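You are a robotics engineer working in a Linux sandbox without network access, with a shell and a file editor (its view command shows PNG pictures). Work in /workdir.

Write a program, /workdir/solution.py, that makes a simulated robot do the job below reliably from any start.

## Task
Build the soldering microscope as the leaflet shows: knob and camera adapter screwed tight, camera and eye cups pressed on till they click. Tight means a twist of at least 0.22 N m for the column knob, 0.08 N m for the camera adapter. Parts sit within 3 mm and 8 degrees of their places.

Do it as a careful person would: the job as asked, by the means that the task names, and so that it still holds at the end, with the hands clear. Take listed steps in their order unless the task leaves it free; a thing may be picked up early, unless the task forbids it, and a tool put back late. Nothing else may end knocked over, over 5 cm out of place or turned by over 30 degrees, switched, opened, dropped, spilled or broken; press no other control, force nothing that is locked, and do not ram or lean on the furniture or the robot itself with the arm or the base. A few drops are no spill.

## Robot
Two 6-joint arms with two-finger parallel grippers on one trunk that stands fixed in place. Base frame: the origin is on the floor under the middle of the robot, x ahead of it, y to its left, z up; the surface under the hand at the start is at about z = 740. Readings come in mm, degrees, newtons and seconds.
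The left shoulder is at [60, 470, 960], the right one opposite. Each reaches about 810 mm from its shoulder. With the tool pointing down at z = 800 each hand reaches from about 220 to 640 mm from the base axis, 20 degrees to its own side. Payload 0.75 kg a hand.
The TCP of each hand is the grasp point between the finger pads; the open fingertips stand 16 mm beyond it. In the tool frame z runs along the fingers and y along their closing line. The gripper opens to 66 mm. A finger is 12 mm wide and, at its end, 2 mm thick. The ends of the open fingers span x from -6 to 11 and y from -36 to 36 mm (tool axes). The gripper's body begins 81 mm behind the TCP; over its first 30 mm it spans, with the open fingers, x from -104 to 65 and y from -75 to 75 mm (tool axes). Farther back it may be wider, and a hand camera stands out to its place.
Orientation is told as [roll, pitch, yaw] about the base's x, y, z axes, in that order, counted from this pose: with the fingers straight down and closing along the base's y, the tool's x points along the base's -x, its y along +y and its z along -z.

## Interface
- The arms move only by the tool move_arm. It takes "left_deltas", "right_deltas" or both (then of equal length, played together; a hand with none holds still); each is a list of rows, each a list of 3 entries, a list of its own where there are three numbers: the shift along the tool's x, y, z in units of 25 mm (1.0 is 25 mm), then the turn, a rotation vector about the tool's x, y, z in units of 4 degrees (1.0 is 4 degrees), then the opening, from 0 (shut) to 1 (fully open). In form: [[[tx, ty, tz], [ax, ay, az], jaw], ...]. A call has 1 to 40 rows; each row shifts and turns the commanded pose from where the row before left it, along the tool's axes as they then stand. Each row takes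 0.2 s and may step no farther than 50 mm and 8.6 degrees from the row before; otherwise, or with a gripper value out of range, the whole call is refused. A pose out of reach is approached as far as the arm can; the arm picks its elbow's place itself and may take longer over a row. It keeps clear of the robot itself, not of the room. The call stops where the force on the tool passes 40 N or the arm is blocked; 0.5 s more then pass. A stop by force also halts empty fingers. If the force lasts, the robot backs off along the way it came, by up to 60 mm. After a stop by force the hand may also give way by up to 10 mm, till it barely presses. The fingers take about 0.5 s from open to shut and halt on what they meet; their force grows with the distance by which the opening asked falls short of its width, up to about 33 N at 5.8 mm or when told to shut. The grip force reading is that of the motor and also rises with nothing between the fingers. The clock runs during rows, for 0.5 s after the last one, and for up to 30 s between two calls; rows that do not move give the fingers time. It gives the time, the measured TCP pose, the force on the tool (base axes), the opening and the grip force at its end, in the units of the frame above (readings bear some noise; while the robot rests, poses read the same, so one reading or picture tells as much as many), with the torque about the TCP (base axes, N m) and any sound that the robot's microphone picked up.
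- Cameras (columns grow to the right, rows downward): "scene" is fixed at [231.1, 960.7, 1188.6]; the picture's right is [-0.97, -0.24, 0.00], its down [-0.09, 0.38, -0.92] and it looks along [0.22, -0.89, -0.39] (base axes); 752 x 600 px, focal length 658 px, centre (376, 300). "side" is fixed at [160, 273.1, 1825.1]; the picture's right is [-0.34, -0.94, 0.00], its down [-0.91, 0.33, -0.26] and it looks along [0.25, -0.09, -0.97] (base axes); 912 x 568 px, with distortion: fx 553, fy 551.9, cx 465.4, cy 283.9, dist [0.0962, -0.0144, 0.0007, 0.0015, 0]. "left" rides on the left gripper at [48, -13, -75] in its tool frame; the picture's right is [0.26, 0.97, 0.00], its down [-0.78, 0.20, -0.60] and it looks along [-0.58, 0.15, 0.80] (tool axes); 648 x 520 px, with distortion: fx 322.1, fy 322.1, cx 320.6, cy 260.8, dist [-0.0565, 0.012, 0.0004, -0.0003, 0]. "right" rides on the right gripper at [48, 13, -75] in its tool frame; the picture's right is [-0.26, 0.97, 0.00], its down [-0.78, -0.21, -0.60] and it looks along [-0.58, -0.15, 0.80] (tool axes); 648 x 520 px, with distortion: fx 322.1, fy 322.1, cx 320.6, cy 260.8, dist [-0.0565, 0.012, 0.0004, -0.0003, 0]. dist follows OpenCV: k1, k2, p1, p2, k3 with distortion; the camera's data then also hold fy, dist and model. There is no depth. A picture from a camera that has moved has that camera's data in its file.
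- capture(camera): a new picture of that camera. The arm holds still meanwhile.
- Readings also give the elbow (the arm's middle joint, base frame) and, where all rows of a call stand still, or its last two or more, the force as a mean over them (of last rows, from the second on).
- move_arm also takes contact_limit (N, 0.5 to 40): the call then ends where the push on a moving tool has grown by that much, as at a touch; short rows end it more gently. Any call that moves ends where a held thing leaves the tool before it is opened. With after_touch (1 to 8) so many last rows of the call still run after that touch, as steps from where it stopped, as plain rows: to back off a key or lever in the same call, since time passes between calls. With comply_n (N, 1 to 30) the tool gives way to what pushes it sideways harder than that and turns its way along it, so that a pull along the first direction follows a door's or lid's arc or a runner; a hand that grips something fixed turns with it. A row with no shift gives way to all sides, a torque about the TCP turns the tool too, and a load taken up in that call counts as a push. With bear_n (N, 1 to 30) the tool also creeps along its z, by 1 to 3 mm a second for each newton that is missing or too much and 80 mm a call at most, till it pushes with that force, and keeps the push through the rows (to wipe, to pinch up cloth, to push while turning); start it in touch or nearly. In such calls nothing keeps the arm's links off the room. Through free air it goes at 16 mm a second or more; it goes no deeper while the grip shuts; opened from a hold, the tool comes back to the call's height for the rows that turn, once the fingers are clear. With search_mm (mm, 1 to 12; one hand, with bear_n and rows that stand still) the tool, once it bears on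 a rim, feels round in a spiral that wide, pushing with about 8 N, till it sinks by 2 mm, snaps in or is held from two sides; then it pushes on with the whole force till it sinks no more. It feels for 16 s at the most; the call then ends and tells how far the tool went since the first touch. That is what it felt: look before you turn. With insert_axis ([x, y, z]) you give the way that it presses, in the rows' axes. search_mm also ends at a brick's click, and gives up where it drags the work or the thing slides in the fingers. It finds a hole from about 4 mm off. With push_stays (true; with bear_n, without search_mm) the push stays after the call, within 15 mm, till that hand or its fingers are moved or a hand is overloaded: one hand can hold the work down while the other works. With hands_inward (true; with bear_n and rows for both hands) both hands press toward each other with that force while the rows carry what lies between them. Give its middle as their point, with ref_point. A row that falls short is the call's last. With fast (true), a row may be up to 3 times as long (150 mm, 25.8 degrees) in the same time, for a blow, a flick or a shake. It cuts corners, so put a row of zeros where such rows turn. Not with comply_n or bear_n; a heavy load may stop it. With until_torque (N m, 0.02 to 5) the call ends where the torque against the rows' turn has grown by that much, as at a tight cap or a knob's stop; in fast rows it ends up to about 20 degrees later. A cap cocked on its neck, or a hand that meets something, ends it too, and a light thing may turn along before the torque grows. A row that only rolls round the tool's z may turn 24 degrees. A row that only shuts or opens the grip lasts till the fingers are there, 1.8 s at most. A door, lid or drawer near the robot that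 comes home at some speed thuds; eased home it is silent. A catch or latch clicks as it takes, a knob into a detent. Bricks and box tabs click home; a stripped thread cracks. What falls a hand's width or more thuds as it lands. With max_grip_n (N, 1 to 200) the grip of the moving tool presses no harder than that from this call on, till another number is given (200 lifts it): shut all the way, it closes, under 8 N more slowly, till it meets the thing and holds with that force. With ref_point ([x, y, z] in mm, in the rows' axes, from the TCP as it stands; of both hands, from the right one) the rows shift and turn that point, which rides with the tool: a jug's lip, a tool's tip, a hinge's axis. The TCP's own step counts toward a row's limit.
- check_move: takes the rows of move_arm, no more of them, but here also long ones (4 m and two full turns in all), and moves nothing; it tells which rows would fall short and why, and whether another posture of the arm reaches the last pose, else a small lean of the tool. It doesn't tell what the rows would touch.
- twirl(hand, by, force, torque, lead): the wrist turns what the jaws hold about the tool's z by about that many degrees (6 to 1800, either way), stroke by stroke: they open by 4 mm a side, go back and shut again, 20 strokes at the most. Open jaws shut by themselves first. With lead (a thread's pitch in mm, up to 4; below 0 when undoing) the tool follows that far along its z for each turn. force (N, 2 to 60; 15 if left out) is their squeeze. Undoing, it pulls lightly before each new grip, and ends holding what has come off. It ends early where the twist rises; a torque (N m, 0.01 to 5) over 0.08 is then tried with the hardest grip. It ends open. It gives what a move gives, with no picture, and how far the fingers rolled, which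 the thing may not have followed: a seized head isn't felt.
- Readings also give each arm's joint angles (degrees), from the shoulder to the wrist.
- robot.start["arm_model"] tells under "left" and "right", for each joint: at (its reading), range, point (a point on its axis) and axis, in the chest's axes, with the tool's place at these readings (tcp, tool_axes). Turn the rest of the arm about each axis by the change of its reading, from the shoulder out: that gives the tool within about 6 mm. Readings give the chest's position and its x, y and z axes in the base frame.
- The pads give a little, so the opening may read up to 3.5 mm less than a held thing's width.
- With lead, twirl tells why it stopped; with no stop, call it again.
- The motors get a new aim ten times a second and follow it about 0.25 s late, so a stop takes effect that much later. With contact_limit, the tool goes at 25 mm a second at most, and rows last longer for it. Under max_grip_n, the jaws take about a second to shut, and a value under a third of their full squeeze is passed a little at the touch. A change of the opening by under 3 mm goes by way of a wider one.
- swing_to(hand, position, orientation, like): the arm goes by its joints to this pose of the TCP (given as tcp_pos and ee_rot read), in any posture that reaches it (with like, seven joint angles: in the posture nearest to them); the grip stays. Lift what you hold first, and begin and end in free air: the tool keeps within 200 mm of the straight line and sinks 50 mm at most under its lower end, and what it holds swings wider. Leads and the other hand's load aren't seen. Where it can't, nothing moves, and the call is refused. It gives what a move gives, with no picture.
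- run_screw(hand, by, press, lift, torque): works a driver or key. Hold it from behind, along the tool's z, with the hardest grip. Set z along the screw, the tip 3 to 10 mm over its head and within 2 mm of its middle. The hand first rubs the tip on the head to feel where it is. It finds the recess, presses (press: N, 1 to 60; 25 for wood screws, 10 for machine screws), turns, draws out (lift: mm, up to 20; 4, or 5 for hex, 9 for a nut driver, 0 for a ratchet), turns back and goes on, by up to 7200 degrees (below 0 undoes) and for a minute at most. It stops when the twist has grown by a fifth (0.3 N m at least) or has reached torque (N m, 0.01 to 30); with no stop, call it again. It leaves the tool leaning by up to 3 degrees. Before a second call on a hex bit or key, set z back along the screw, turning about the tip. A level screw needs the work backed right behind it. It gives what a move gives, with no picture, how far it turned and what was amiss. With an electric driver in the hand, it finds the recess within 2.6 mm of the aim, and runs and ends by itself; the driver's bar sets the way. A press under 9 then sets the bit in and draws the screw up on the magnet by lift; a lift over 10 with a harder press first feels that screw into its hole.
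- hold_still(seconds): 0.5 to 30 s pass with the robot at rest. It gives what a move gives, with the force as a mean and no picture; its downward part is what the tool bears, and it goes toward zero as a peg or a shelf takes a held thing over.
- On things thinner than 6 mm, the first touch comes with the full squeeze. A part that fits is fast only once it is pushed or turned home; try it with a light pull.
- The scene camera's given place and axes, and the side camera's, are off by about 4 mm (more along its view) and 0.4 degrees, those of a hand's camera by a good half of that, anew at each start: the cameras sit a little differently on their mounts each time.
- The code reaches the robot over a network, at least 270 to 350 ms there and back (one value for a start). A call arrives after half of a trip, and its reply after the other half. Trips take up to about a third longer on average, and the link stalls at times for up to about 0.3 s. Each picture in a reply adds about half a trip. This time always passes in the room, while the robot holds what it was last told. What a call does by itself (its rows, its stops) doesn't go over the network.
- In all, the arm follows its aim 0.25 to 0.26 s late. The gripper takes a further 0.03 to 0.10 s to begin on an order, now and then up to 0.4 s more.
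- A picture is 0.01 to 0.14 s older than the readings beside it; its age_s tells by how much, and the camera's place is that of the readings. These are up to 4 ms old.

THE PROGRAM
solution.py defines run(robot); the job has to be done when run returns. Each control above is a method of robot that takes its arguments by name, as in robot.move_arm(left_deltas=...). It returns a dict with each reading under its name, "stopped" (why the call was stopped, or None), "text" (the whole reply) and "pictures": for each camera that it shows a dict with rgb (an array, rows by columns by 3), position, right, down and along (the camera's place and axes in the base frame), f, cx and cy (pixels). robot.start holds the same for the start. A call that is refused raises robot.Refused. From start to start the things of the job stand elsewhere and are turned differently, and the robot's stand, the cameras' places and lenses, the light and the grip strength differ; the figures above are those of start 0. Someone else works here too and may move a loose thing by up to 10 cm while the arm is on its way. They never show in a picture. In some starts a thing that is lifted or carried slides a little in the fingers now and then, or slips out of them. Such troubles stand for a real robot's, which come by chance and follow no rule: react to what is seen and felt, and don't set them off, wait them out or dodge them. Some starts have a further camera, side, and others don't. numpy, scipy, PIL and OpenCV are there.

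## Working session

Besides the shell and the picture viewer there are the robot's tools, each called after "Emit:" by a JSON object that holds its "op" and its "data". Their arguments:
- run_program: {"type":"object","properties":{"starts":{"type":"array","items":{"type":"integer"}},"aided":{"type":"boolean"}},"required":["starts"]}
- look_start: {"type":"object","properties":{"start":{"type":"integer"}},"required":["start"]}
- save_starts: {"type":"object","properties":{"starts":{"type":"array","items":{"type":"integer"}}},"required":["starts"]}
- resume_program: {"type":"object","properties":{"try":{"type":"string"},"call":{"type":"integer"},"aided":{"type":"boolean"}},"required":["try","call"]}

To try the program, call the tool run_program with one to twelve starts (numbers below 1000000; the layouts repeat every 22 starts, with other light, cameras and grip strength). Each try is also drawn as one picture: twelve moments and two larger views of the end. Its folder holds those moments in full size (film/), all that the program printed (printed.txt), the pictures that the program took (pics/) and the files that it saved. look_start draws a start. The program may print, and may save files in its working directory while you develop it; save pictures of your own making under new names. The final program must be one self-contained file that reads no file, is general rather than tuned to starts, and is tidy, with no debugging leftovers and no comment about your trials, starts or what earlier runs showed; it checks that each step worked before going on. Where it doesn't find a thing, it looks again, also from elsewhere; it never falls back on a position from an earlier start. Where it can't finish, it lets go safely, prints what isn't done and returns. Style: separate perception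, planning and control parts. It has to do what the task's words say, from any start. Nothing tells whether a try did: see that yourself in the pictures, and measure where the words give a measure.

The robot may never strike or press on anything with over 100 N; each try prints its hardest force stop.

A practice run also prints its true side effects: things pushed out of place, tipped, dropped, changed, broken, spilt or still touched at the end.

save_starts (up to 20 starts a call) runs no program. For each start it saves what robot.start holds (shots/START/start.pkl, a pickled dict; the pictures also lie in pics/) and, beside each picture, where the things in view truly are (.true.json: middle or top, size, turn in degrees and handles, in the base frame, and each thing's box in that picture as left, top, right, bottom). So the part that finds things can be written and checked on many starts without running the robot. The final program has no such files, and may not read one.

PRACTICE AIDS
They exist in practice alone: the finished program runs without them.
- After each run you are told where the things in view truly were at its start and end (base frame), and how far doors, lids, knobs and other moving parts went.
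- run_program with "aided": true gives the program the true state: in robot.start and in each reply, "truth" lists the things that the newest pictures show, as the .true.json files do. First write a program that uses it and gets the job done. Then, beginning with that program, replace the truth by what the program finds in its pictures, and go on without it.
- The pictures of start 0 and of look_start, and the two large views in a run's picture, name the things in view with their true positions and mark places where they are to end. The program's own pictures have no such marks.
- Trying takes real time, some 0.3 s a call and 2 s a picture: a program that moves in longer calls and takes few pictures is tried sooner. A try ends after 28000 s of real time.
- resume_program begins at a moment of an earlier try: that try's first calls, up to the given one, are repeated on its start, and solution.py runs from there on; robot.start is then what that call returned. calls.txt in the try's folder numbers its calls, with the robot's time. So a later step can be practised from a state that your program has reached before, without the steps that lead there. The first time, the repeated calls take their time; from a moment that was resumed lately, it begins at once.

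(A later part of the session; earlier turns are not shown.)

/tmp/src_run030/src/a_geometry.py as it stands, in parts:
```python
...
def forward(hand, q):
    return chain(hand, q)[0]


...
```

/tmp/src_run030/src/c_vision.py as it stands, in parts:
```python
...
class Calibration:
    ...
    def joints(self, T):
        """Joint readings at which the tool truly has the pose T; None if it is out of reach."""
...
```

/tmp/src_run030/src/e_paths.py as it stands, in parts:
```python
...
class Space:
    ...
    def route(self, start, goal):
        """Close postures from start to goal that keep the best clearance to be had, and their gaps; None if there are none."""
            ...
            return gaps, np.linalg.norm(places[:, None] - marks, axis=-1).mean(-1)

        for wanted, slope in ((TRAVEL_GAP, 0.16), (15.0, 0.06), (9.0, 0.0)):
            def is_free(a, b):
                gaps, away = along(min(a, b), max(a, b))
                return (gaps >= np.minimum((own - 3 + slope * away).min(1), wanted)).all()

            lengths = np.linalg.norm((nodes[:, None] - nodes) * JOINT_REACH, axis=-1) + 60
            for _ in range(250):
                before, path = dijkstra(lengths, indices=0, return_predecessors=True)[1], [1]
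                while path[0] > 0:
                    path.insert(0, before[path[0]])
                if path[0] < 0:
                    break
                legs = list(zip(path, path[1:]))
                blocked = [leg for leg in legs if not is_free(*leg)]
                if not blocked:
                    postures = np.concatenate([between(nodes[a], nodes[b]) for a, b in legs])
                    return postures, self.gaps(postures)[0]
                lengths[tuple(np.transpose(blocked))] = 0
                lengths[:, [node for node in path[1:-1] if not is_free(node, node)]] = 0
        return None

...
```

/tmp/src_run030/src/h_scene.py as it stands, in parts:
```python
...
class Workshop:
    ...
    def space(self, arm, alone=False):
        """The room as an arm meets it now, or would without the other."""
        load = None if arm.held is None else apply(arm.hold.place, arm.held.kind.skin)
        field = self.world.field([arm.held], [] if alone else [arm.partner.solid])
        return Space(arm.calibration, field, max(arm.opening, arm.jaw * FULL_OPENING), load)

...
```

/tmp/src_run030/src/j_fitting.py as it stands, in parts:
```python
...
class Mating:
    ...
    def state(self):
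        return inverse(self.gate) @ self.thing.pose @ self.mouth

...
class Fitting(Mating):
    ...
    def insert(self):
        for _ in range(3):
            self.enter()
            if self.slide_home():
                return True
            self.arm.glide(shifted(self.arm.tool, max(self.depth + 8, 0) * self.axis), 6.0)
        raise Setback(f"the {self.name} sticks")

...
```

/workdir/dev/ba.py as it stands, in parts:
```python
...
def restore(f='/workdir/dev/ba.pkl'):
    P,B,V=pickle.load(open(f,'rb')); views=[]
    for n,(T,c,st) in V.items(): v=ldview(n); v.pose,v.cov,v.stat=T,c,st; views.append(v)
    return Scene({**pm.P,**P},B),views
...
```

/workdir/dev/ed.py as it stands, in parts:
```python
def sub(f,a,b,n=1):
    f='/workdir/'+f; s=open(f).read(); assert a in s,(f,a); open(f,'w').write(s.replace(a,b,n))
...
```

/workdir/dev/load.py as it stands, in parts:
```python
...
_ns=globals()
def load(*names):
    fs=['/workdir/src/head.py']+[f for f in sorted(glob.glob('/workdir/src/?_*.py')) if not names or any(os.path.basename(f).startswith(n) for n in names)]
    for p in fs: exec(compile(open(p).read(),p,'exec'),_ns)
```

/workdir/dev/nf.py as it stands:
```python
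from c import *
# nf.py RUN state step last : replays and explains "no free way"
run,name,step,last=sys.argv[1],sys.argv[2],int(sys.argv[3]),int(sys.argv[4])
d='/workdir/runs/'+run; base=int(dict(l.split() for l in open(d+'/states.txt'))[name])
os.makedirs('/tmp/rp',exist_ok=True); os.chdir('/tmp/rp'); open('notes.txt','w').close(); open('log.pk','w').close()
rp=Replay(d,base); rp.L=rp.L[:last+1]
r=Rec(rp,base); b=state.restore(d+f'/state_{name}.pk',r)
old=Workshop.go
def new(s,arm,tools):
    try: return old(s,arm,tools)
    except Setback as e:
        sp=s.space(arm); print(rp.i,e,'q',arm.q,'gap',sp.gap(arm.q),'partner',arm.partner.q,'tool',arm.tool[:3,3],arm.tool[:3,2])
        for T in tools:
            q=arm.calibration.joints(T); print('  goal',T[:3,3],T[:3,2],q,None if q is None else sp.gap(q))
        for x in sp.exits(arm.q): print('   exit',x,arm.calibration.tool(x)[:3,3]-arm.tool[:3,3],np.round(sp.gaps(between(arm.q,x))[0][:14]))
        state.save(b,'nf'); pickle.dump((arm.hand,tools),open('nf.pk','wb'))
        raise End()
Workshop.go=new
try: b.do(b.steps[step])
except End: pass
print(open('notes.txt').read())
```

```bash
cd /workdir && for s in 1 2 8; do cat runs/030_start$s/states.txt | tr '\n' ';'; echo; done; sed -n 200,379p src/a_geometry.py
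```

```text
stock 58;0done 86;1done 116;2done 145;3done 177;4done 237;5done 288;6done 317;7done 354;8done 400;9done 432;10done 535;11done 566;12done 595;13done 686;14done 720;15done 750;16done 818;17done 852;18done 886;alldone 957;
stock 58;0done 85;1done 115;2done 145;3done 190;4done 259;5done 317;6done 346;7done 377;8done 425;9done 456;10done 536;11done 565;12done 593;13done 664;14done 698;15done 728;16done 777;17done 809;18done 855;alldone 952;
stock 58;0done 84;1done 117;2done 182;3done 213;4done 249;5done 299;6done 328;7done 360;8done 434;9done 462;10done 529;11done 558;12done 609;13done 674;14done 709;15done 796;16done 830;17done 864;18done 900;alldone 959;
        count = len(rays)
        depth, piece, normal = np.full(count, np.inf), np.full(count, -1), np.zeros((count, 3))
        towards = self.frames[:, :3, 3] - origin
        ahead = towards @ rays.T
        miss = (towards ** 2).sum(1)[:, None] - ahead ** 2
        m, n = np.nonzero((miss < self.reach[:, None] ** 2) & (ahead > -self.reach[:, None]))
        if not len(m):
            return depth, piece, normal
        axes = self.frames[m, :3, :3]
        o = np.einsum("mi,mij->mj", -towards, self.frames[:, :3, :3])[m]
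        d = np.einsum("ni,nij->nj", rays[n], axes)
        d[np.abs(d) < 1e-9] = 1e-9
        size, is_box = self.sizes[m], self.is_box[m]
        margin = size / np.abs(d)
        enter, leave = -o / d - margin, -o / d + margin
        a = d[:, 0] ** 2 + d[:, 1] ** 2
        middle = -(o[:, 0] * d[:, 0] + o[:, 1] * d[:, 1]) / a
        closest = o[:, 0] ** 2 + o[:, 1] ** 2 - a * middle ** 2
        outer = np.sqrt(np.maximum(size[:, 0] ** 2 - closest, 0) / a)
        inner = np.sqrt(np.maximum(size[:, 1] ** 2 - closest, 0) / a)
        enter[~is_box, :2] = (middle - outer)[~is_box, None]
        leave[~is_box, :2] = (middle + outer)[~is_box, None]
        face, t = enter.argmax(1), enter.max(1)
        in_bore = ~is_box & (np.abs(t - middle) < inner)
        t = np.where(in_bore, middle + inner, t)
        hit = np.nonzero((t < leave.min(1)) & (t > 1.0))[0]
        hit = hit[np.argsort(-t[hit])]
        chosen = np.full(count, -1)
        chosen[n[hit]] = hit
        seen = chosen >= 0
        k = chosen[seen]
        local = -np.sign(d[k]) * np.eye(3)[face[k]]
        curved = ~is_box[k] & ((face[k] < 2) | in_bore[k])
        radial = unit((o[k] + d[k] * t[k, None]) * [1, 1, 0]) * np.where(in_bore[k], -1, 1)[:, None]
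        local[curved] = radial[curved]
        depth[seen], piece[seen] = t[k], m[k]
        normal[seen] = np.einsum("nij,nj->ni", axes[k], local)
        return depth, piece, normal

    def outline(self, eye, spacings):
        """Points on the edges and, seen from eye, on the contours: piece, scaled place, tangent."""
        pieces, places, tangents = [], [], []

        def add(index, place, tangent):
            pieces.append(np.full(len(place), index))
            places.append(place)
            tangents.append(np.broadcast_to(tangent, place.shape))

        def along(half, spacing):
            count = int(np.clip(2 * half / spacing, 1, 60))
            return (np.arange(count) + 0.5) / count * 2 - 1

        eyes = self.local(np.asarray(eye)[None])[:, 0]
        for index, (is_box, size, spacing) in enumerate(zip(self.is_box, self.sizes, spacings)):
            if is_box:
                for axis in range(3):
                    if size[axis] < spacing / 2:
                        continue
                    run = along(size[axis], spacing)
                    place = np.empty((4, len(run), 3))
                    place[:, :, axis] = run
                    place[:, :, (axis + 1) % 3] = [[1], [1], [-1], [-1]]
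                    place[:, :, (axis + 2) % 3] = [[1], [-1], [1], [-1]]
                    add(index, place.reshape(-1, 3), np.eye(3)[axis])
                continue
            for share in (1.0, size[1] / size[0])[:1 + int(size[1] > 0)]:
                count = int(np.clip(2 * math.pi * size[0] * share / spacing, 10, 72))
                turn = np.arange(count) * (2 * math.pi / count)
                c, s = np.cos(turn), np.sin(turn)
                for end in (1.0, -1.0) if size[2] > 0.3 else (1.0,):
                    add(index, np.stack([c * share, s * share, 0 * c + end], 1), np.stack([-s, c, 0 * c], 1))
            distance = math.hypot(*eyes[index, :2])
            if distance > size[0] and size[2] > spacing / 3:
                run = along(size[2], spacing)
                for sign in (1, -1):
                    turn = math.atan2(eyes[index, 1], eyes[index, 0]) + sign * math.acos(size[0] / distance)
                    add(index, np.stack([0 * run + math.cos(turn), 0 * run + math.sin(turn), run], 1), UP)
        return np.concatenate(pieces), np.concatenate(places), np.concatenate(tangents)

    def points_at(self, piece, place):
        frames = self.frames[piece]
        return np.einsum("nij,nj->ni", frames[:, :3, :3], place * self.half[piece]) + frames[:, :3, 3]

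    def skin(self, spacing):
        """Points spread over the edges and flanks of the solid."""
        points = [self.points_at(*self.outline(eye, [spacing] * len(self))[:2])
                  for eye in ([900, 0, 0], [0, 900, 0], [640, 640, 0], [640, -640, 0])]
        points = np.concatenate(points)
        points = points[self.distance(points) > -0.3]
        return points[np.unique(np.round(points / (0.7 * spacing)), axis=0, return_index=True)[1]]


class Field:
    """The distance from solids, up to 25 mm, on a grid, for rating many poses at once."""

    def __init__(self, low, high, cell):
        self.low, self.cell = np.array(low, np.float32), cell
        self.grid = np.full(np.ceil((high - self.low) / cell).astype(int), 125, np.int8)

    def plus(self, solid):
        """This field with a further solid in it."""
        field = copy.deepcopy(self)
        extents = np.einsum("mij,mj->mi", np.abs(solid.frames[:, :3, :3]), solid.half) + 25
        for index, (centre, extent) in enumerate(zip(solid.frames[:, :3, 3], extents)):
            first, last = (np.clip(np.ceil((centre + sign * extent - self.low) / self.cell), 0, self.grid.shape).astype(int)
                           for sign in (-1, 1))
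            for x in range(first[0], last[0], 16):
                window = np.s_[x:min(x + 16, last[0]), first[1]:last[1], first[2]:last[2]]
                cells = np.mgrid[window]
                distances = solid.subset([index]).piece_distances(cells.reshape(3, -1).T * self.cell + self.low)
                field.grid[window] = np.clip(np.rint(5 * distances.reshape(cells.shape[1:])), -100, field.grid[window])
        return field

    def coarse(self, points):
        cells = ((points - self.low) / self.cell + 0.5).astype(np.int32)
        return self.grid.take(np.ravel_multi_index(np.moveaxis(cells, -1, 0), self.grid.shape, mode="clip")) / np.float32(5)

    def fine(self, points):
        cells = np.moveaxis((points - self.low) / self.cell, -1, 0)
        return map_coordinates(self.grid, cells, np.float32, order=1, mode="nearest") / 5


HANDS = ("left", "right")
SIDE = {"left": 1.0, "right": -1.0}
OTHER = {"left": "right", "right": "left"}
TOOL_DOWN = np.diag([-1.0, 1.0, -1.0])
UPPER_ARM, FOREARM, WRIST_TO_TCP = np.array([60.0, 0.0, 300.0]), 300.0, 199.7
JOINT_LOW = np.array([-175.0, -104.0, 2.0, -175.0, -105.0, -175.0])
JOINT_HIGH = np.array([175.0, 70.0, 178.0, 175.0, 126.0, 175.0])


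def shoulder(hand):
    return np.array([60.0, 470.0 * SIDE[hand], 960.0])


def chain(hand, q):
    """Tool pose, a point on each joint's axis and each axis, for one set of joint angles or many."""
    about_z, about_y = turns_about(-SIDE[hand] * UP, q[..., [0, 3, 5]]), turns_about((0, 1, 0), q[..., [1, 2, 4]])
    base = about_z[..., 0, :, :]
    upper = base @ about_y[..., 0, :, :]
    fore = upper @ about_y[..., 1, :, :]
    rolled = fore @ about_z[..., 1, :, :]
    T = np.tile(np.eye(4), q.shape[:-1] + (1, 1))
    T[..., :3, :3] = rolled @ about_y[..., 2, :, :] @ about_z[..., 2, :, :]
    elbow = shoulder(hand) + upper @ UPPER_ARM
    root, wrist = shoulder(hand) + 0 * elbow, elbow + fore[..., 2] * FOREARM
    T[..., :3, 3] = wrist + T[..., :3, 2] * WRIST_TO_TCP
    axes = np.stack([base[..., 2], base[..., 1], base[..., 1], fore[..., 2], rolled[..., 1], T[..., :3, 2]], -2)
    axes[..., [0, 3, 5], :] *= -SIDE[hand]
    return T, np.stack([root, root, elbow, wrist, wrist, wrist], -2), axes


def forward(hand, q):
    return chain(hand, q)[0]


def gravity_loads(hand, q):
    """Gravity's torque on the four middle joints, each as a share of its greatest."""
    T, points, axes = chain(hand, q)
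    gripper, elbow = T[..., :3, :] @ (-10, 0, -115, 1), points[..., 2, :]
    fore = (elbow + points[..., 3, :]) / 2
    levers = np.stack([(gripper + fore + elbow) / 3, (gripper + fore) / 2, gripper, gripper], -2) - points[..., 1:5, :]
    return (axes[..., 1:5, 1] * levers[..., 0] - axes[..., 1:5, 0] * levers[..., 1]) / [480, 270, 85, 85]


def joints_for(hand, T):
    """Joint angles, elbow up and wrist bent forward, for one tool pose or many; NaN beyond the arm's length."""
    s, upper = -SIDE[hand], math.hypot(UPPER_ARM[0], UPPER_ARM[2])
    x, y, z = np.moveaxis(T[..., :3, 3] - T[..., :3, 2] * WRIST_TO_TCP - shoulder(hand), -1, 0)
    r = np.hypot(x, y)
    d = np.hypot(r, z)
    d = np.where((d > 120) & (d < upper + FOREARM), d, np.nan)
    azimuth, lean = np.arctan2(y, x), np.arctan2(r, z)
    lift = lean - np.arccos((upper ** 2 + d * d - FOREARM ** 2) / (2 * upper * d)) - math.atan2(UPPER_ARM[0], UPPER_ARM[2])
    pitch = lean + np.arccos((FOREARM ** 2 + d * d - upper ** 2) / (2 * FOREARM * d))
    ca, sa, cp, sp = (f(angle)[..., None] for angle in (azimuth, pitch) for f in (np.cos, np.sin))
    outward, across = ca * T[..., 0, :3] + sa * T[..., 1, :3], ca * T[..., 1, :3] - sa * T[..., 0, :3]
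    under, along = cp * outward - sp * T[..., 2, :3], sp * outward + cp * T[..., 2, :3]
    return np.degrees(np.stack([s * azimuth, lift, pitch - lift, s * np.arctan2(across[..., 2], under[..., 2]),
                                np.arccos(np.clip(along[..., 2], -1, 1)), s * np.arctan2(along[..., 1], -along[..., 0])], -1))
```

```bash
cd /workdir && sed -i 's/        for x in sp.exits(arm.q): print.*/        print("   exits",[int(sp.gaps(between(arm.q,x))[0].min()) for x in sp.exits(arm.q)])/; s/state.save(b,.nf.); pickle.dump((arm.hand,tools),open(.nf.pk.,.wb.))/state.save(b,"nf"+run[-2:]); pickle.dump((arm.hand,tools),open("nf"+run[-2:]+".pk","wb"))/; s/^print(open(.notes.txt.).read())//' dev/nf.py && python dev/nf.py 030_start21 12done 13 724 2>&1 | cut -c1-250 | head; python dev/nf.py 030_start1 15done 16 780 2>&1 | cut -c1-250 | head;  python dev/nf.py 030_start2 4done 5 270 2>&1 | cut -c1-250 | head; python dev/nf.py 030_start8 1done 2 146 2>&1 | cut -c1-250 | head; python dev/nf.py 030_start8 15done 16 800 2>&1 | cut -c1-250 | head
```

```text
723 the right arm finds no free way q [ 17.3   63.34  49.41 -52.94  15.05  56.43] gap 25.0 partner [-21.99  -8.07  84.02  -0.24  91.94  -0.29] tool [ 773.3  -303.3   822.66] [ 0.85  0.06 -0.52]
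  goal [409.49  51.5  814.21] [ 0.83  0.24 -0.5 ] [ 69.35  53.13  73.97 -85.86  45.01 113.99] 25.0
  goal [409.49  51.5  834.21] [ 0.83  0.24 -0.5 ] [ 69.36  50.69  74.46 -83.87  45.3  111.22] 25.0
  goal [409.49  51.5  864.21] [ 0.83  0.24 -0.5 ] [ 69.39  47.26  74.67 -80.68  45.92 106.74] 25.0
   exits [25, 25, 25, 25, 25, 25, 25, 25, 25, 25, 25, 25, 25, 25, 25, 25, 25, 25, 25, 25, 25, 25, 25, 25, 25, 25, -8, -16, 25, 25, 4, -4]
778 the left arm finds no free way q [  59.48   37.75   83.92  -22.09   49.22 -107.11] gap 25.0 partner [-22.22  -8.24  83.95  -0.13  92.49  -0.32] tool [376.61  46.02 816.9 ] [ 0.36  0.01 -0.93]
  goal [ 442.65   80.4  1071.04] [-0.37 -0.91  0.18] [ 23.68  36.63  78.99 102.39  91.13  34.14] 25.0
  goal [ 435.09   80.3  1084.  ] [-0.37 -0.91  0.18] [ 24.05  34.27  80.56 102.58  90.65  34.86] 25.0
   exits [25, 25, 25, 23, 25, 25, 25, 25, 25, 25, 25, 25, 25, 25, 25, 5, 25, 25, 25, 25, 25, 25, 19, -8, 25, 25, 25, 25, 25, 13, 9, 0, 25, 25, -1, -6]
269 the right arm finds no free way q [59.95 50.54 61.7  -0.13 37.16  0.58] gap 25.0 partner [-21.96  -8.28  84.17  -0.35  92.11   0.22] tool [386.55  92.23 817.21] [ 0.25  0.43 -0.87]
  goal [ 576.79 -578.03  792.01] [ 0.25  0.43 -0.87] [ -23.06   44.93   78.47   35.99   57.45 -102.01] 25.0
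  goal [ 576.79 -578.03  812.01] [ 0.25  0.43 -0.87] [ -23.06   42.76   78.26   35.17   59.39 -100.42] 25.0
  goal [ 576.79 -578.03  842.01] [ 0.25  0.43 -0.87] [-23.06  39.78  77.45  34.03  62.53 -98.  ] 25.0
   exits [25, 25, 25, 25, 25, 25, 25, 25, 25, 25, 25, 25, 25, 25, 25, 25, 25, 25, 25, 25, 25, -8, -12, 25, 25, 25, 25, 25, 25, 15, -13, 25, 25, 25, 25]
145 the right arm finds no free way q [-46.47  36.29  95.51  46.63  61.31  60.  ] gap 25.0 partner [-22.14  -8.62  84.54  -0.34  92.09   0.63] tool [ 455.14 -705.83  813.31] [ 0.44  0.46 -0.77]
  goal [ 488.41 -170.4   826.53] [ 0.46 -0.45 -0.77] [ 49.16  45.56  74.12 -43.86  70.31 -64.99] 25.0
  goal [ 488.41 -170.4   841.53] [ 0.46 -0.45 -0.77] [ 49.16  44.04  73.84 -43.42  71.62 -66.3 ] 25.0
   exits [25, 25, 25, 25, 25, 25, 25, 25, 25, 25, 25, 25, 25, 25, 25, 25, 25, 25, 25, 25, 25, 25, 25, 25, 25, 25, 25, 25, 25, 25, 25, 10, 25, 25, 25, 25]
799 the right arm finds no free way q [ -2.31  10.4  117.32  83.62  85.54  23.02] gap 16.0 partner [-21.66  -7.35  83.09   0.13  92.36  -0.15] tool [ 417.18 -289.15 1033.74] [ 0.05  0.99 -0.14]
  goal [481.18 -69.34 818.08] [ 0.61 -0.22 -0.77] [ 55.87  50.81  65.46 -45.82  61.91 -81.18] 18.0
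  goal [472.1  -66.08 829.57] [ 0.61 -0.22 -0.77] [ 56.86  49.18  66.27 -45.41  63.13 -81.12] 25.0
  goal [460.   -61.73 844.88] [ 0.61 -0.22 -0.77] [ 58.21  47.13  67.08 -44.84  64.87 -81.13] 25.0
   exits [15, 15, 14, 13, 16, 16, 16, 16, 15, 15, 15, 13, 16, 16, 16, 16, 16, 16, 15, 15, 16, 16, 16, 14, 16, 15, 13, 13, -1, 0, 1, 0, 12, 10, 8, 5]
```

```bash
cd /workdir && cat dev/ed.py && python - <<'EOF'
import sys; sys.path.insert(0,'dev')
from ed import *
sub('e_paths.py','''                lengths[tuple(np.transpose(blocked))] = 0
''','''                lengths[tuple(np.transpose(blocked))] = 0
                lengths[:, np.unique(blocked)] *= 1.2
''')
EOF
cat > /tmp/nft.py <<'EOF'
import sys; sys.path.insert(0,'/workdir/dev')
from c import *
os.chdir('/tmp/rp')
class R:
    Refused=KeyError
for f in sorted(glob.glob('nf*.pk')):
    b=state.restore('state_'+f,R()); hand,tools=pickle.load(open(f,'rb')); arm=b.arms[hand]; sp=b.shop.space(arm)
    n=[0]; old=L._ns['dijkstra']
    def dj(*a,**k): n[0]+=1; return old(*a,**k)
    L._ns['dijkstra']=dj
    t=time.time(); r=sp.route(arm.q,arm.calibration.joints(tools[0])); L._ns['dijkstra']=old
    print(f,n,round(time.time()-t,1),None if r is None else (len(r[0]),r[1].min(),forward(hand,r[0])[:,2,3].max()))
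EOF
python /tmp/nft.py
```

```text
def sub(f,a,b,n=1):
    f='/workdir/'+f; s=open(f).read(); assert a in s,(f,a); open(f,'w').write(s.replace(a,b,n))
def cut(f,a,b,new=''):
    f='/workdir/'+f; s=open(f).read(); i=s.index(a); j=s.index(b,i+1) if b else len(s); open(f,'w').write(s[:i]+new+s[j:]); return s[i:j]
nf.pk [750] 1.1 None
nf21.pk [750] 1.1 None
nft1.pk [750] 1.4 None
nft2.pk [750] 1.5 None
nft8.pk [750] 1.5 NoneTraceback (most recent call last):
  File "<stdin>", line 3, in <module>
  File "/workdir/dev/ed.py", line 2, in sub
    f='/workdir/'+f; s=open(f).read(); assert a in s,(f,a); open(f,'w').write(s.replace(a,b,n))
                       ~~~~^^^
FileNotFoundError: [Errno 2] No such file or directory: '/workdir/e_paths.py'
```

```bash
cd /workdir && python - <<'EOF'
import sys; sys.path.insert(0,'dev')
from ed import *
sub('src/e_paths.py','''                lengths[tuple(np.transpose(blocked))] = 0
''','''                lengths[tuple(np.transpose(blocked))] = 0
                lengths[:, [node for node in np.unique(blocked) if node > 1]] *= 1.2
''')
EOF
python /tmp/nft.py
```

```text
nf.pk [160] 0.7 (190, np.float64(25.0), np.float64(1367.9806595922696))
nf21.pk [160] 0.8 (190, np.float64(25.0), np.float64(1367.9806595922696))
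nft1.pk [72] 0.4 (134, np.float64(25.0), np.float64(1223.8806479879368))
nft2.pk [86] 0.5 (182, np.float64(25.0), np.float64(1267.6152556188326))
nft8.pk [133] 0.8 (221, np.float64(16.0), np.float64(1298.2974781237397))
```

```bash
cd /workdir && sed -i 's/if node > 1\]\] \*= 1.2/if node > 1]] *= 1.3/; s/for _ in range(250):/for _ in range(700):/' src/e_paths.py && python /tmp/nft.py; grep -n -B3 -A3 "SETBACK" runs/030_start11/notes.txt | cut -c1-200 | head -80
```

```text
nf.pk [143] 0.8 (191, np.float64(25.0), np.float64(1362.9533763995264))
nf21.pk [143] 0.8 (191, np.float64(25.0), np.float64(1362.9533763995264))
nft1.pk [68] 0.4 (134, np.float64(25.0), np.float64(1223.8806479879368))
nft2.pk [78] 0.5 (182, np.float64(25.0), np.float64(1267.6152556188326))
nft8.pk [116] 0.7 (197, np.float64(15.600000381469727), np.float64(1319.8112811476565))
80-209 held [178/260 bg 5/10] (-0.7 0.0 0.2 -0.0 -0.4 0.0)
81-212 down (0.7 -0.9 0.5 -0.2 -0.3 -0.3) (-5.9 1.8 3.3)
82-216 inspect [223/260 bg 163/202] column knob [0 0] camera adapter [ 91 126] guard lens [21 23]
83:216 SETBACK the spot lamp seems to lie where no hand can take it
84-224 searched []
85:224 SETBACK the spot lamp seems to lie where no hand can take it
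86-232 searched []
87-232 == spot lamp right False 25.6 23.1
88-234 inspect T(  0  3 -0)[117/160 bg 61/70] zoom body [0 0] ring light [38 39] eyepiece [0 0]
89-237 inspect T(  0  2 -0)[167/219 bg 48/56 | 120/159 bg 22/32]
90-238 in (0.2 0.4 0.7) 
91-239 shut 25.6 23.3
92:240 SETBACK the spot lamp slipped from the fingers
93-250 searched []
94:250 SETBACK the spot lamp seems to lie where no hand can take it
95-250 GAVE UP the spot lamp could not be fitted
96-258 searched []
97-258 == ring light left False 27.4 40.0
--
278-605 in (-0.5 -0.5 1.7) 
279-606 in (0.4 -0.4 -0.2) 
280-607 shut 31.3 30.6
281:608 SETBACK the camera adapter slipped from the fingers
282-618 searched []
283-618 == camera adapter right False 31.3 30.2
284-620 inspect T( -2  1 -1)[63/83 bg 122/142] camera [ 83 102] eye cup [0 0] eyepiece [0 0]
```

```bash
cd /workdir && sed -n 62,96p runs/030_start11/notes.txt | cut -c1-200; cat runs/030_start11/states.txt | tr '\n' ';'; ls runs/030_start11/ runs/030_start11/pics | head -40; grep -n "_right" -m0 runs/030_start11/calls.txt; sed -n 1,140p src/b_models.py
```

```text
176 held T( -2  2  0)[177/200 bg 5/13] (0.0 -0.0 0.0 -0.1 0.0 0.1)
178 above T( -1  1  1)[178/197 bg 475/520] (-0.6 -1.0 29.6) h 43.6 (0.1 0.3 0.2) F (-6.5 -1.5 0.8) 
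182 hover T( -1  1  0)[178/199 bg 408/450 | 78/107 bg 521/580] (-1.5 0.3 15.3) h 29.3 (-0.0 0.1 -0.0) F (1.7 1.8 1.6) 
185 hover T( -1  2  0)[176/198 bg 367/390 | 76/104 bg 522/579] (0.1 -0.3 3.2) h 17.2 (-0.1 0.2 -0.1) F (-0.4 0.7 1.4) 
186 try (0.0 -0.0) (0.2 -0.6 -1.2) h 12.8 (0.1 -0.3 0.0) F (-2.1 -2.1 9.8) 
187 try (0.0 0.0) (0.5 -0.9 -0.9) h 13.1 (0.3 -0.5 -0.2) F (-2.8 -2.5 6.7) 
189 look T( -1  2  0)[177/197 bg 370/390 | 84/113 bg 522/583] (0.6 -0.8 -0.8) h 13.2 (0.3 -0.6 -0.3) F (-2.8 -2.5 6.7) 
190 try (-0.1 0.0) (0.1 0.4 -5.5) h 8.5 (0.3 -0.3 -0.2) F (0.0 1.0 2.5) 
192 look T( -1  1  0)[175/197 bg 362/377 | 80/120 bg 523/577] (-0.2 0.5 -5.6) h 8.4 (0.4 -0.2 -0.1) F (0.0 1.0 2.5) 
193 slid (0.0 -0.1 -12.7) h 1.3 (0.1 -0.2 0.1) F (-5.1 -2.8 2.9) 
194 pressed (-0.1 -0.3 -14.2) h -0.2 (0.1 -0.3 -0.3) F (-0.7 -2.7 13.5) 
199 left T( -1  1  0)[201/244 bg 440/469 | 129/157 bg 531/583]  (0.4 0.1 -13.9) h 0.1 (0.2 -0.1 0.4) F (0.8 1.5 -4.4) 
199 DONE 3 spot lamp
199 == camera right False 44 30.0
202 inspect [176/226 bg 353/444] spot lamp [ 94 119] zoom body [ 77 114] prism head [0 0]
205 inspect [222/260 bg 66/73 | 180/229 bg 177/211]
206 in (-0.9 -0.3 0.0) 
207 shut 44 42.4
209 held [178/260 bg 5/10] (-0.7 0.0 0.2 -0.0 -0.4 0.0)
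212 down (0.7 -0.9 0.5 -0.2 -0.3 -0.3) (-5.9 1.8 3.3)
216 inspect [223/260 bg 163/202] column knob [0 0] camera adapter [ 91 126] guard lens [21 23]
216 SETBACK the spot lamp seems to lie where no hand can take it
224 searched []
224 SETBACK the spot lamp seems to lie where no hand can take it
232 searched []
232 == spot lamp right False 25.6 23.1
234 inspect T(  0  3 -0)[117/160 bg 61/70] zoom body [0 0] ring light [38 39] eyepiece [0 0]
237 inspect T(  0  2 -0)[167/219 bg 48/56 | 120/159 bg 22/32]
238 in (0.2 0.4 0.7) 
239 shut 25.6 23.3
240 SETBACK the spot lamp slipped from the fingers
250 searched []
250 SETBACK the spot lamp seems to lie where no hand can take it
250 GAVE UP the spot lamp could not be fitted
258 searched []
stock 58;0done 103;1done 136;2done 165;3done 199;5done 310;6done 339;7done 372;8done 420;9done 449;10done 531;11done 563;12done 597;13done 704;14done 737;15done 767;16done 797;17done 828;18done 859;alldone 879;runs/030_start11/:
calls.txt
film
film.png
lite.pk
log.pk
notes.txt
ov
pics
printed.txt
solution.py
state_0done.pk
state_10done.pk
state_11done.pk
state_12done.pk
state_13done.pk
state_14done.pk
state_15done.pk
state_16done.pk
state_17done.pk
state_18done.pk
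state_1done.pk
state_2done.pk
state_3done.pk
state_5done.pk
state_6done.pk
state_7done.pk
state_8done.pk
state_9done.pk
state_alldone.pk
state_stock.pk
states.txt
times.txt

runs/030_start11/pics:
000_left.json
000_left.png
000_right.json
000_right.png
000_scene.json
# ======================================================================================
# Models: the kit, the robot's hand and the known world (mm; a part's z is its axis)
# ======================================================================================

MIRROR = (math.nan,) * 3
BLACK, WHITE, GREEN, WOOD = (62, 62, 68), (228, 228, 228), (79, 150, 127), (175, 169, 156)
BLUE, YELLOW, RED, BRASS = (50, 125, 215), (205, 160, 40), (200, 75, 65), (170, 140, 50)
BROWN, GLASS, NAVY, GREY = (100, 75, 50), (45, 47, 55), (55, 70, 130), (95, 95, 95)
TABLE_Z, MAT_X, MAT_Y, MAT_TOP = 740.0, (-163.0, 157.0), 400.0, 9.0
BENCH_X, BENCH_Y, BASE_X, BASE_Y = (-208.0, 590.0), 595.0, (-87.5, 131.3), 84.3
BASE_TOP, COLUMN_X, WASHER_PROPS = 27.2, 98.0, 7.0


def disc(r, z, colour, x=0.0):
    return tube(r, z, z + 0.05, colour, at=(x, 0, 0))


def drum(r, z0, z1, colour, bevels, **place):
    """A cylinder whose lower and upper rim are bevelled."""
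    pieces = tube(r, z0 + bevels[0], z1 - bevels[1], colour, **place)
    for bevel, span in zip(bevels, ((z0, z0 + bevels[0] + 1), (z1 - bevels[1] - 1, z1))):
        pieces += tube(r - bevel, *span, colour, **place) if bevel else []
    return pieces


class Kind:
    """A kind of thing: its shape, the turn after which it looks alike, whether it fits upside down too, and where."""

    def __init__(self, name, pieces, period=0.0, reversible=False, mouth=(0, 0, 0)):
        self.name, self.solid, self.period, self.reversible = name, Solid.of(pieces), period, reversible
        self.mouth, self.skin = np.array(mouth, float), self.solid.skin(5.0)
        self.middle = (self.skin.min(0) + self.skin.max(0)) / 2
        self.radius = float(np.linalg.norm(self.skin - self.middle, axis=1).max())
        a, b, c = self.solid.sizes.T
        volumes = np.where(self.solid.is_box, 4 * a * b, math.pi * (a * a - b * b)) * c
        self.centre, self.weight = volumes @ self.solid.frames[:, :3, 3] / volumes.sum(), 2e-5 * volumes.sum()

    @property
    def is_round(self):
        return self.period == 0

    def difference(self, a, b):
        """How far apart, at most, two poses put the points of the thing."""
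        return np.linalg.norm(apply(a, self.skin) - apply(b, self.skin), axis=1).max()

    def rests(self):
        """The rotations in which the thing rests on a level surface, the upright one first."""
        points, downs = self.solid.skin(2.0) - self.centre, [-UP]
        hull = ConvexHull(points)
        points, facets = points[hull.vertices], hull.equations
        ring = np.array([rot_z(turn) @ rot_y(9) @ UP for turn in range(0, 360, 30)])
        for facet in facets[np.argsort(-facets[:, 3])]:
            down = facet[:3]
            if (points @ swing(UP, down) @ ring.T).max(0).min() > -facet[3] + (-0.1 if self.is_round else 0.2):
                if self.is_round:
                    down = np.array([math.hypot(*down[:2]), 0, down[2]])
                down = -np.abs(down) if self.reversible else down
                if min(angle_between(down, other) for other in downs) > 35:
                    downs.append(down)
        return [np.eye(3)] + [swing(down, -UP) for down in downs[1:]]


def stand_pieces():
    outline, column = (BASE_X, (-BASE_Y, BASE_Y)), (COLUMN_X, 0, 0)
    pieces = slab(*outline, (MAT_TOP, 23), 17.6, BLACK) + slab(*outline, (23, BASE_TOP), 17.6, WHITE)
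    pieces += box((-28.5, 28.5), (-50.5, 50.5), (BASE_TOP - 0.1, BASE_TOP + 0.02), BLACK)
    for side in (1, -1):
        pieces += tube(4, BASE_TOP, BASE_TOP + 14, MIRROR, at=(0, 69 * side, 0))
        pieces += tube(2.5, BASE_TOP, BASE_TOP + 8, MIRROR, at=(42, 34 * side, 0))
    pieces += tube(24, BASE_TOP, 33.7, BLACK, at=column) + tube(17, 33.7, 119.4, MIRROR, at=column)
    return pieces + tube(12, 119.4, 212, MIRROR, at=column) + tube(4, 212, 218.8, MIRROR, at=column)


def focus_arm_pieces():
    pieces = tube(36.9, 0.3, 17.2, WHITE, 25.3) + tube(20.9, 0, 43.4, WHITE, 12.7, at=(COLUMN_X, 0, 0))
    pieces += box((44.6, 80.7), (-18.6, 18.6), (1.6, 38.4), WHITE) + box((28, 50), (-15.9, 15.9), (1.4, 16.7), WHITE)
    for roll in (90, -90):
        pieces += drum(17.8, 27.3, 43.9, BLACK, (0, 1.2), at=(63.1, 0, 20.7), turn=rot_x(roll))
    return pieces


def head_pieces():
    pieces = slab((-29, 29), (-51.9, 51.9), (8.7, 31.6), 10.2, WHITE) + tube(24.7, 0, 8.7, BLACK, 20.6)
    pieces += tube(11.2, 31.6, 36.8, MIRROR, at=(12, 0, 0)) + disc(7.9, 36.8, GLASS, 12)
    for side in (1, -1):
        pieces += tube(14.9, -8, 29.1, BLACK, 11.9, at=(-16.7, 33 * side, 31.6), turn=rot_y(-30))
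    return pieces


MAT = Kind("mat", slab(MAT_X, (-MAT_Y, MAT_Y), (0, MAT_TOP), 8, BROWN, GREEN), period=360)
STAND = Kind("stand", stand_pieces(), period=360)
MAT_WITH_STAND = Kind("mat with stand", slab(MAT_X, (-MAT_Y, MAT_Y), (0, MAT_TOP), 8, BROWN, GREEN) + stand_pieces())
LEAFLET = Kind("leaflet", box((0, 4), (-212, 212), (0, 305), WHITE, turn=rot_y(30))
               + box((0, 180), (-212, 212), (-4, -1), WHITE), period=360)
PLATE = Kind("stage plate", box((-28, 28), (-50, 50), (0, 9), BLUE), period=180, reversible=True)
CLIP = Kind("stage clip", tube(7, 0, 10, MIRROR, 3) + tube(7.9, 9.7, 15.3, MIRROR, top=GREY) + tube(6.9, 14, 16.3, MIRROR)
            + box((-46.1, -4), (-4.4, 4.4), (5.6, 6.4), MIRROR), period=360)
LAMP_HEAD = {"at": (3.2, 0, 50.4), "turn": rot_y(118.4)}
LAMP = Kind("spot lamp", tube(12.8, 0, 15.6, BLACK, 4.6) + tube(8.9, 15.6, 43.6, YELLOW)
            + drum(9.9, -15.6, 14.8, YELLOW, (2, 1), **LAMP_HEAD) + tube(8.5, 14.8, 14.85, MIRROR, **LAMP_HEAD), period=360)
RING_LIGHT = Kind("ring light", tube(42, 0.5, 15.4, BLACK, 23.9) + tube(19.9, 0, 23.6, BLACK, 12.7, at=(COLUMN_X, 0, 0))
                  + box((36, 83), (-13.7, 13.7), (0.5, 11.5), BLACK) + disc(5.1, 11.5, RED, 60.6),
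                  period=360, mouth=(COLUMN_X, 0, 0))
LENS = Kind("guard lens", tube(22.7, 0, 10.1, BLACK) + tube(27.9, 10.1, 18.7, RED) + disc(20.9, 18.8, GLASS)
            + disc(9.3, 18.85, NAVY))
SLEEVE = Kind("spacer sleeve", tube(17.9, 0, 21.5, BRASS, 13), reversible=True)
FOCUS_ARM = Kind("focus arm", focus_arm_pieces(), period=360, mouth=(COLUMN_X, 0, 0))
WASHER = Kind("column washer", tube(18.8, 0, 3.5, BLACK, 13.1), reversible=True)
KNOB = Kind("column knob", tube(17.7, 0, 10.1, BLACK) + drum(19.8, 10.1, 23.9, BLACK, (0, 1.9)))
ZOOM = Kind("zoom body", tube(24.4, 0, 32.3, BLACK) + tube(28.9, 32.3, 69.8, WHITE) + drum(19.8, 69.8, 78, MIRROR, (0, 1.2))
            + disc(14.8, 78, GLASS) + disc(6.7, 78.05, NAVY))
HEAD = Kind("prism head", head_pieces(), period=360)
ADAPTER = Kind("camera adapter", tube(15.5, 0, 6, MIRROR, 12) + drum(15.6, 6, 32.1, MIRROR, (0, 0.7)) + disc(12, 5.9, GLASS)
               + tube(11.5, 32.1, 37.9, BLACK) + disc(3.6, 37.9, NAVY))
CAMERA = Kind("camera", tube(16.9, 0, 7.5, BLACK, 12.2) + disc(12.2, 6.9, BLACK) + drum(22, 7, 33, BLUE, (1.5, 1.2))
              + sum((tube(22.04, z - 0.6, z + 0.6, BLACK, 21) for z in (20.2, 24.2, 28.2)), []))
EYEPIECE = Kind("eyepiece", tube(11.4, 0, 22, MIRROR) + tube(14.8, 22, 43.8, BLACK) + tube(14.85, 35.8, 38.2, YELLOW, 14)
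                + drum(11.7, 43.8, 49.2, BLACK, (0, 1)) + disc(4.2, 49.2, NAVY))
CUP = Kind("eye cup", tube(17, 0, 12.9, BLACK, 12.2), reversible=True)
KIT = (PLATE, CLIP, CLIP, LAMP, LAMP, RING_LIGHT, LENS, SLEEVE, FOCUS_ARM, WASHER, KNOB, ZOOM, HEAD, ADAPTER,
       CAMERA, EYEPIECE, EYEPIECE, CUP, CUP)
SWINGING = (FOCUS_ARM, HEAD, RING_LIGHT)
TABLE = Solid.of(box((190, 1300), (-1200, 1200), (TABLE_Z - 40, TABLE_Z), WOOD))
TRUNK = Solid.of(box((-300, 195), (-610, 610), (760, 836), BLACK) + tube(60, 836, 990, BLACK, at=(60, 470, 0))
                 + tube(60, 836, 990, BLACK, at=(60, -470, 0)))


def corners(x, y, z):
    return np.array(list(itertools.product(x, y, z)), float)


def hull_points(vertices, spacing):
    """Points spread over the convex hull of some vertices, the vertices included."""
    points = []
    for a, b, c in vertices[ConvexHull(vertices).simplices]:
        count = math.ceil(2 * max(norm(a - b), norm(b - c), norm(c - a)) / spacing)
        points += [a + (b - a) * i / count + (c - a) * j / count for i in range(count + 1) for j in range(count + 1 - i)]
    points = np.array(points)
    return np.r_[vertices, points[np.unique(np.round(points / spacing), axis=0, return_index=True)[1]]]
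```

```bash
cd /workdir && cat dev/v.py | head -30; grep -n "capture" runs/030_start11/calls.txt | awk -F: '$1>228 && $1<256' | cut -c1-80; python dev/v.py 030_start11 234 237 244 246 -r; cat dev/tr.py; python dev/tr.py 030_start11 lamp 230 260
```

```text
from c import *
# v.py run call call ... : montage of the pictures taken at these calls (overlay if there is one)
d='/workdir/runs/'+sys.argv[1]; Lg=None; ims=[]; opts=[a for a in sys.argv[2:] if a[0]=='-']
for a in [a for a in sys.argv[2:] if a[0]!='-']:
    f=f'{d}/ov/{a}.jpg'
    if os.path.exists(f) and '-r' not in opts: im=cv2.imread(f)
    else:
        if Lg is None: Lg=readlog(d); base=int(open(d+'/base.txt').read().split()[0]) if os.path.exists(d+'/base.txt') else 0
        im=list(unpack(Lg[int(a)-base][2])['pictures'].values())[0]['rgb'][...,::-1].copy()
    if '-z' in opts: im=cv2.resize(im[90:400,130:510],None,fx=1.7,fy=1.7,interpolation=cv2.INTER_CUBIC)
    if '-g' in opts: im=(255*(im/255.)**.6).astype(np.uint8)
    cv2.putText(im,a,(8,28),0,.9,(0,0,255),2); ims.append(im)
n=len(ims); cols=1 if n==1 else 2 if n in(2,4) else 3 if n<10 else 4
mont(ims,'/workdir/view/a.png',cols,1 if n<5 else .7 if n<10 else .55)
230:230 631.2 s capture
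232:232 637.1 s capture
234:234 654.2 s capture
237:237 661.5 s capture
244:244 679.3 s capture
246:246 683.0 s capture
248:248 686.2 s capture
250:250 691.0 s capture
252:252 703.5 s capture
254:254 706.7 s capture
import sys,pickle
# tr.py RUN name a b: truth of a kind at captures between calls a and b, when it changes
L=pickle.load(open(f'/workdir/runs/{sys.argv[1]}/lite.pk','rb')); last=None
for i in range(int(sys.argv[3]),min(int(sys.argv[4])+1,len(L))):
    if L[i][0]=='capture':
        r=[(t['centre'],t['yaw'],t['tilt']) for t in L[i][2].get('truth') or [] if sys.argv[2] in t['name']]
        if r!=last: print(i,L[i][1]['camera'][0],r)
        last=r
230 r [([657.0, -111.0, 751.0], -84.0, 95), ([453.0, -175.0, 800.0], 90.0, 0)]
244 r [([653.0, -95.0, 751.0], -83.0, 95), ([453.0, -175.0, 800.0], 90.0, 0)]
```

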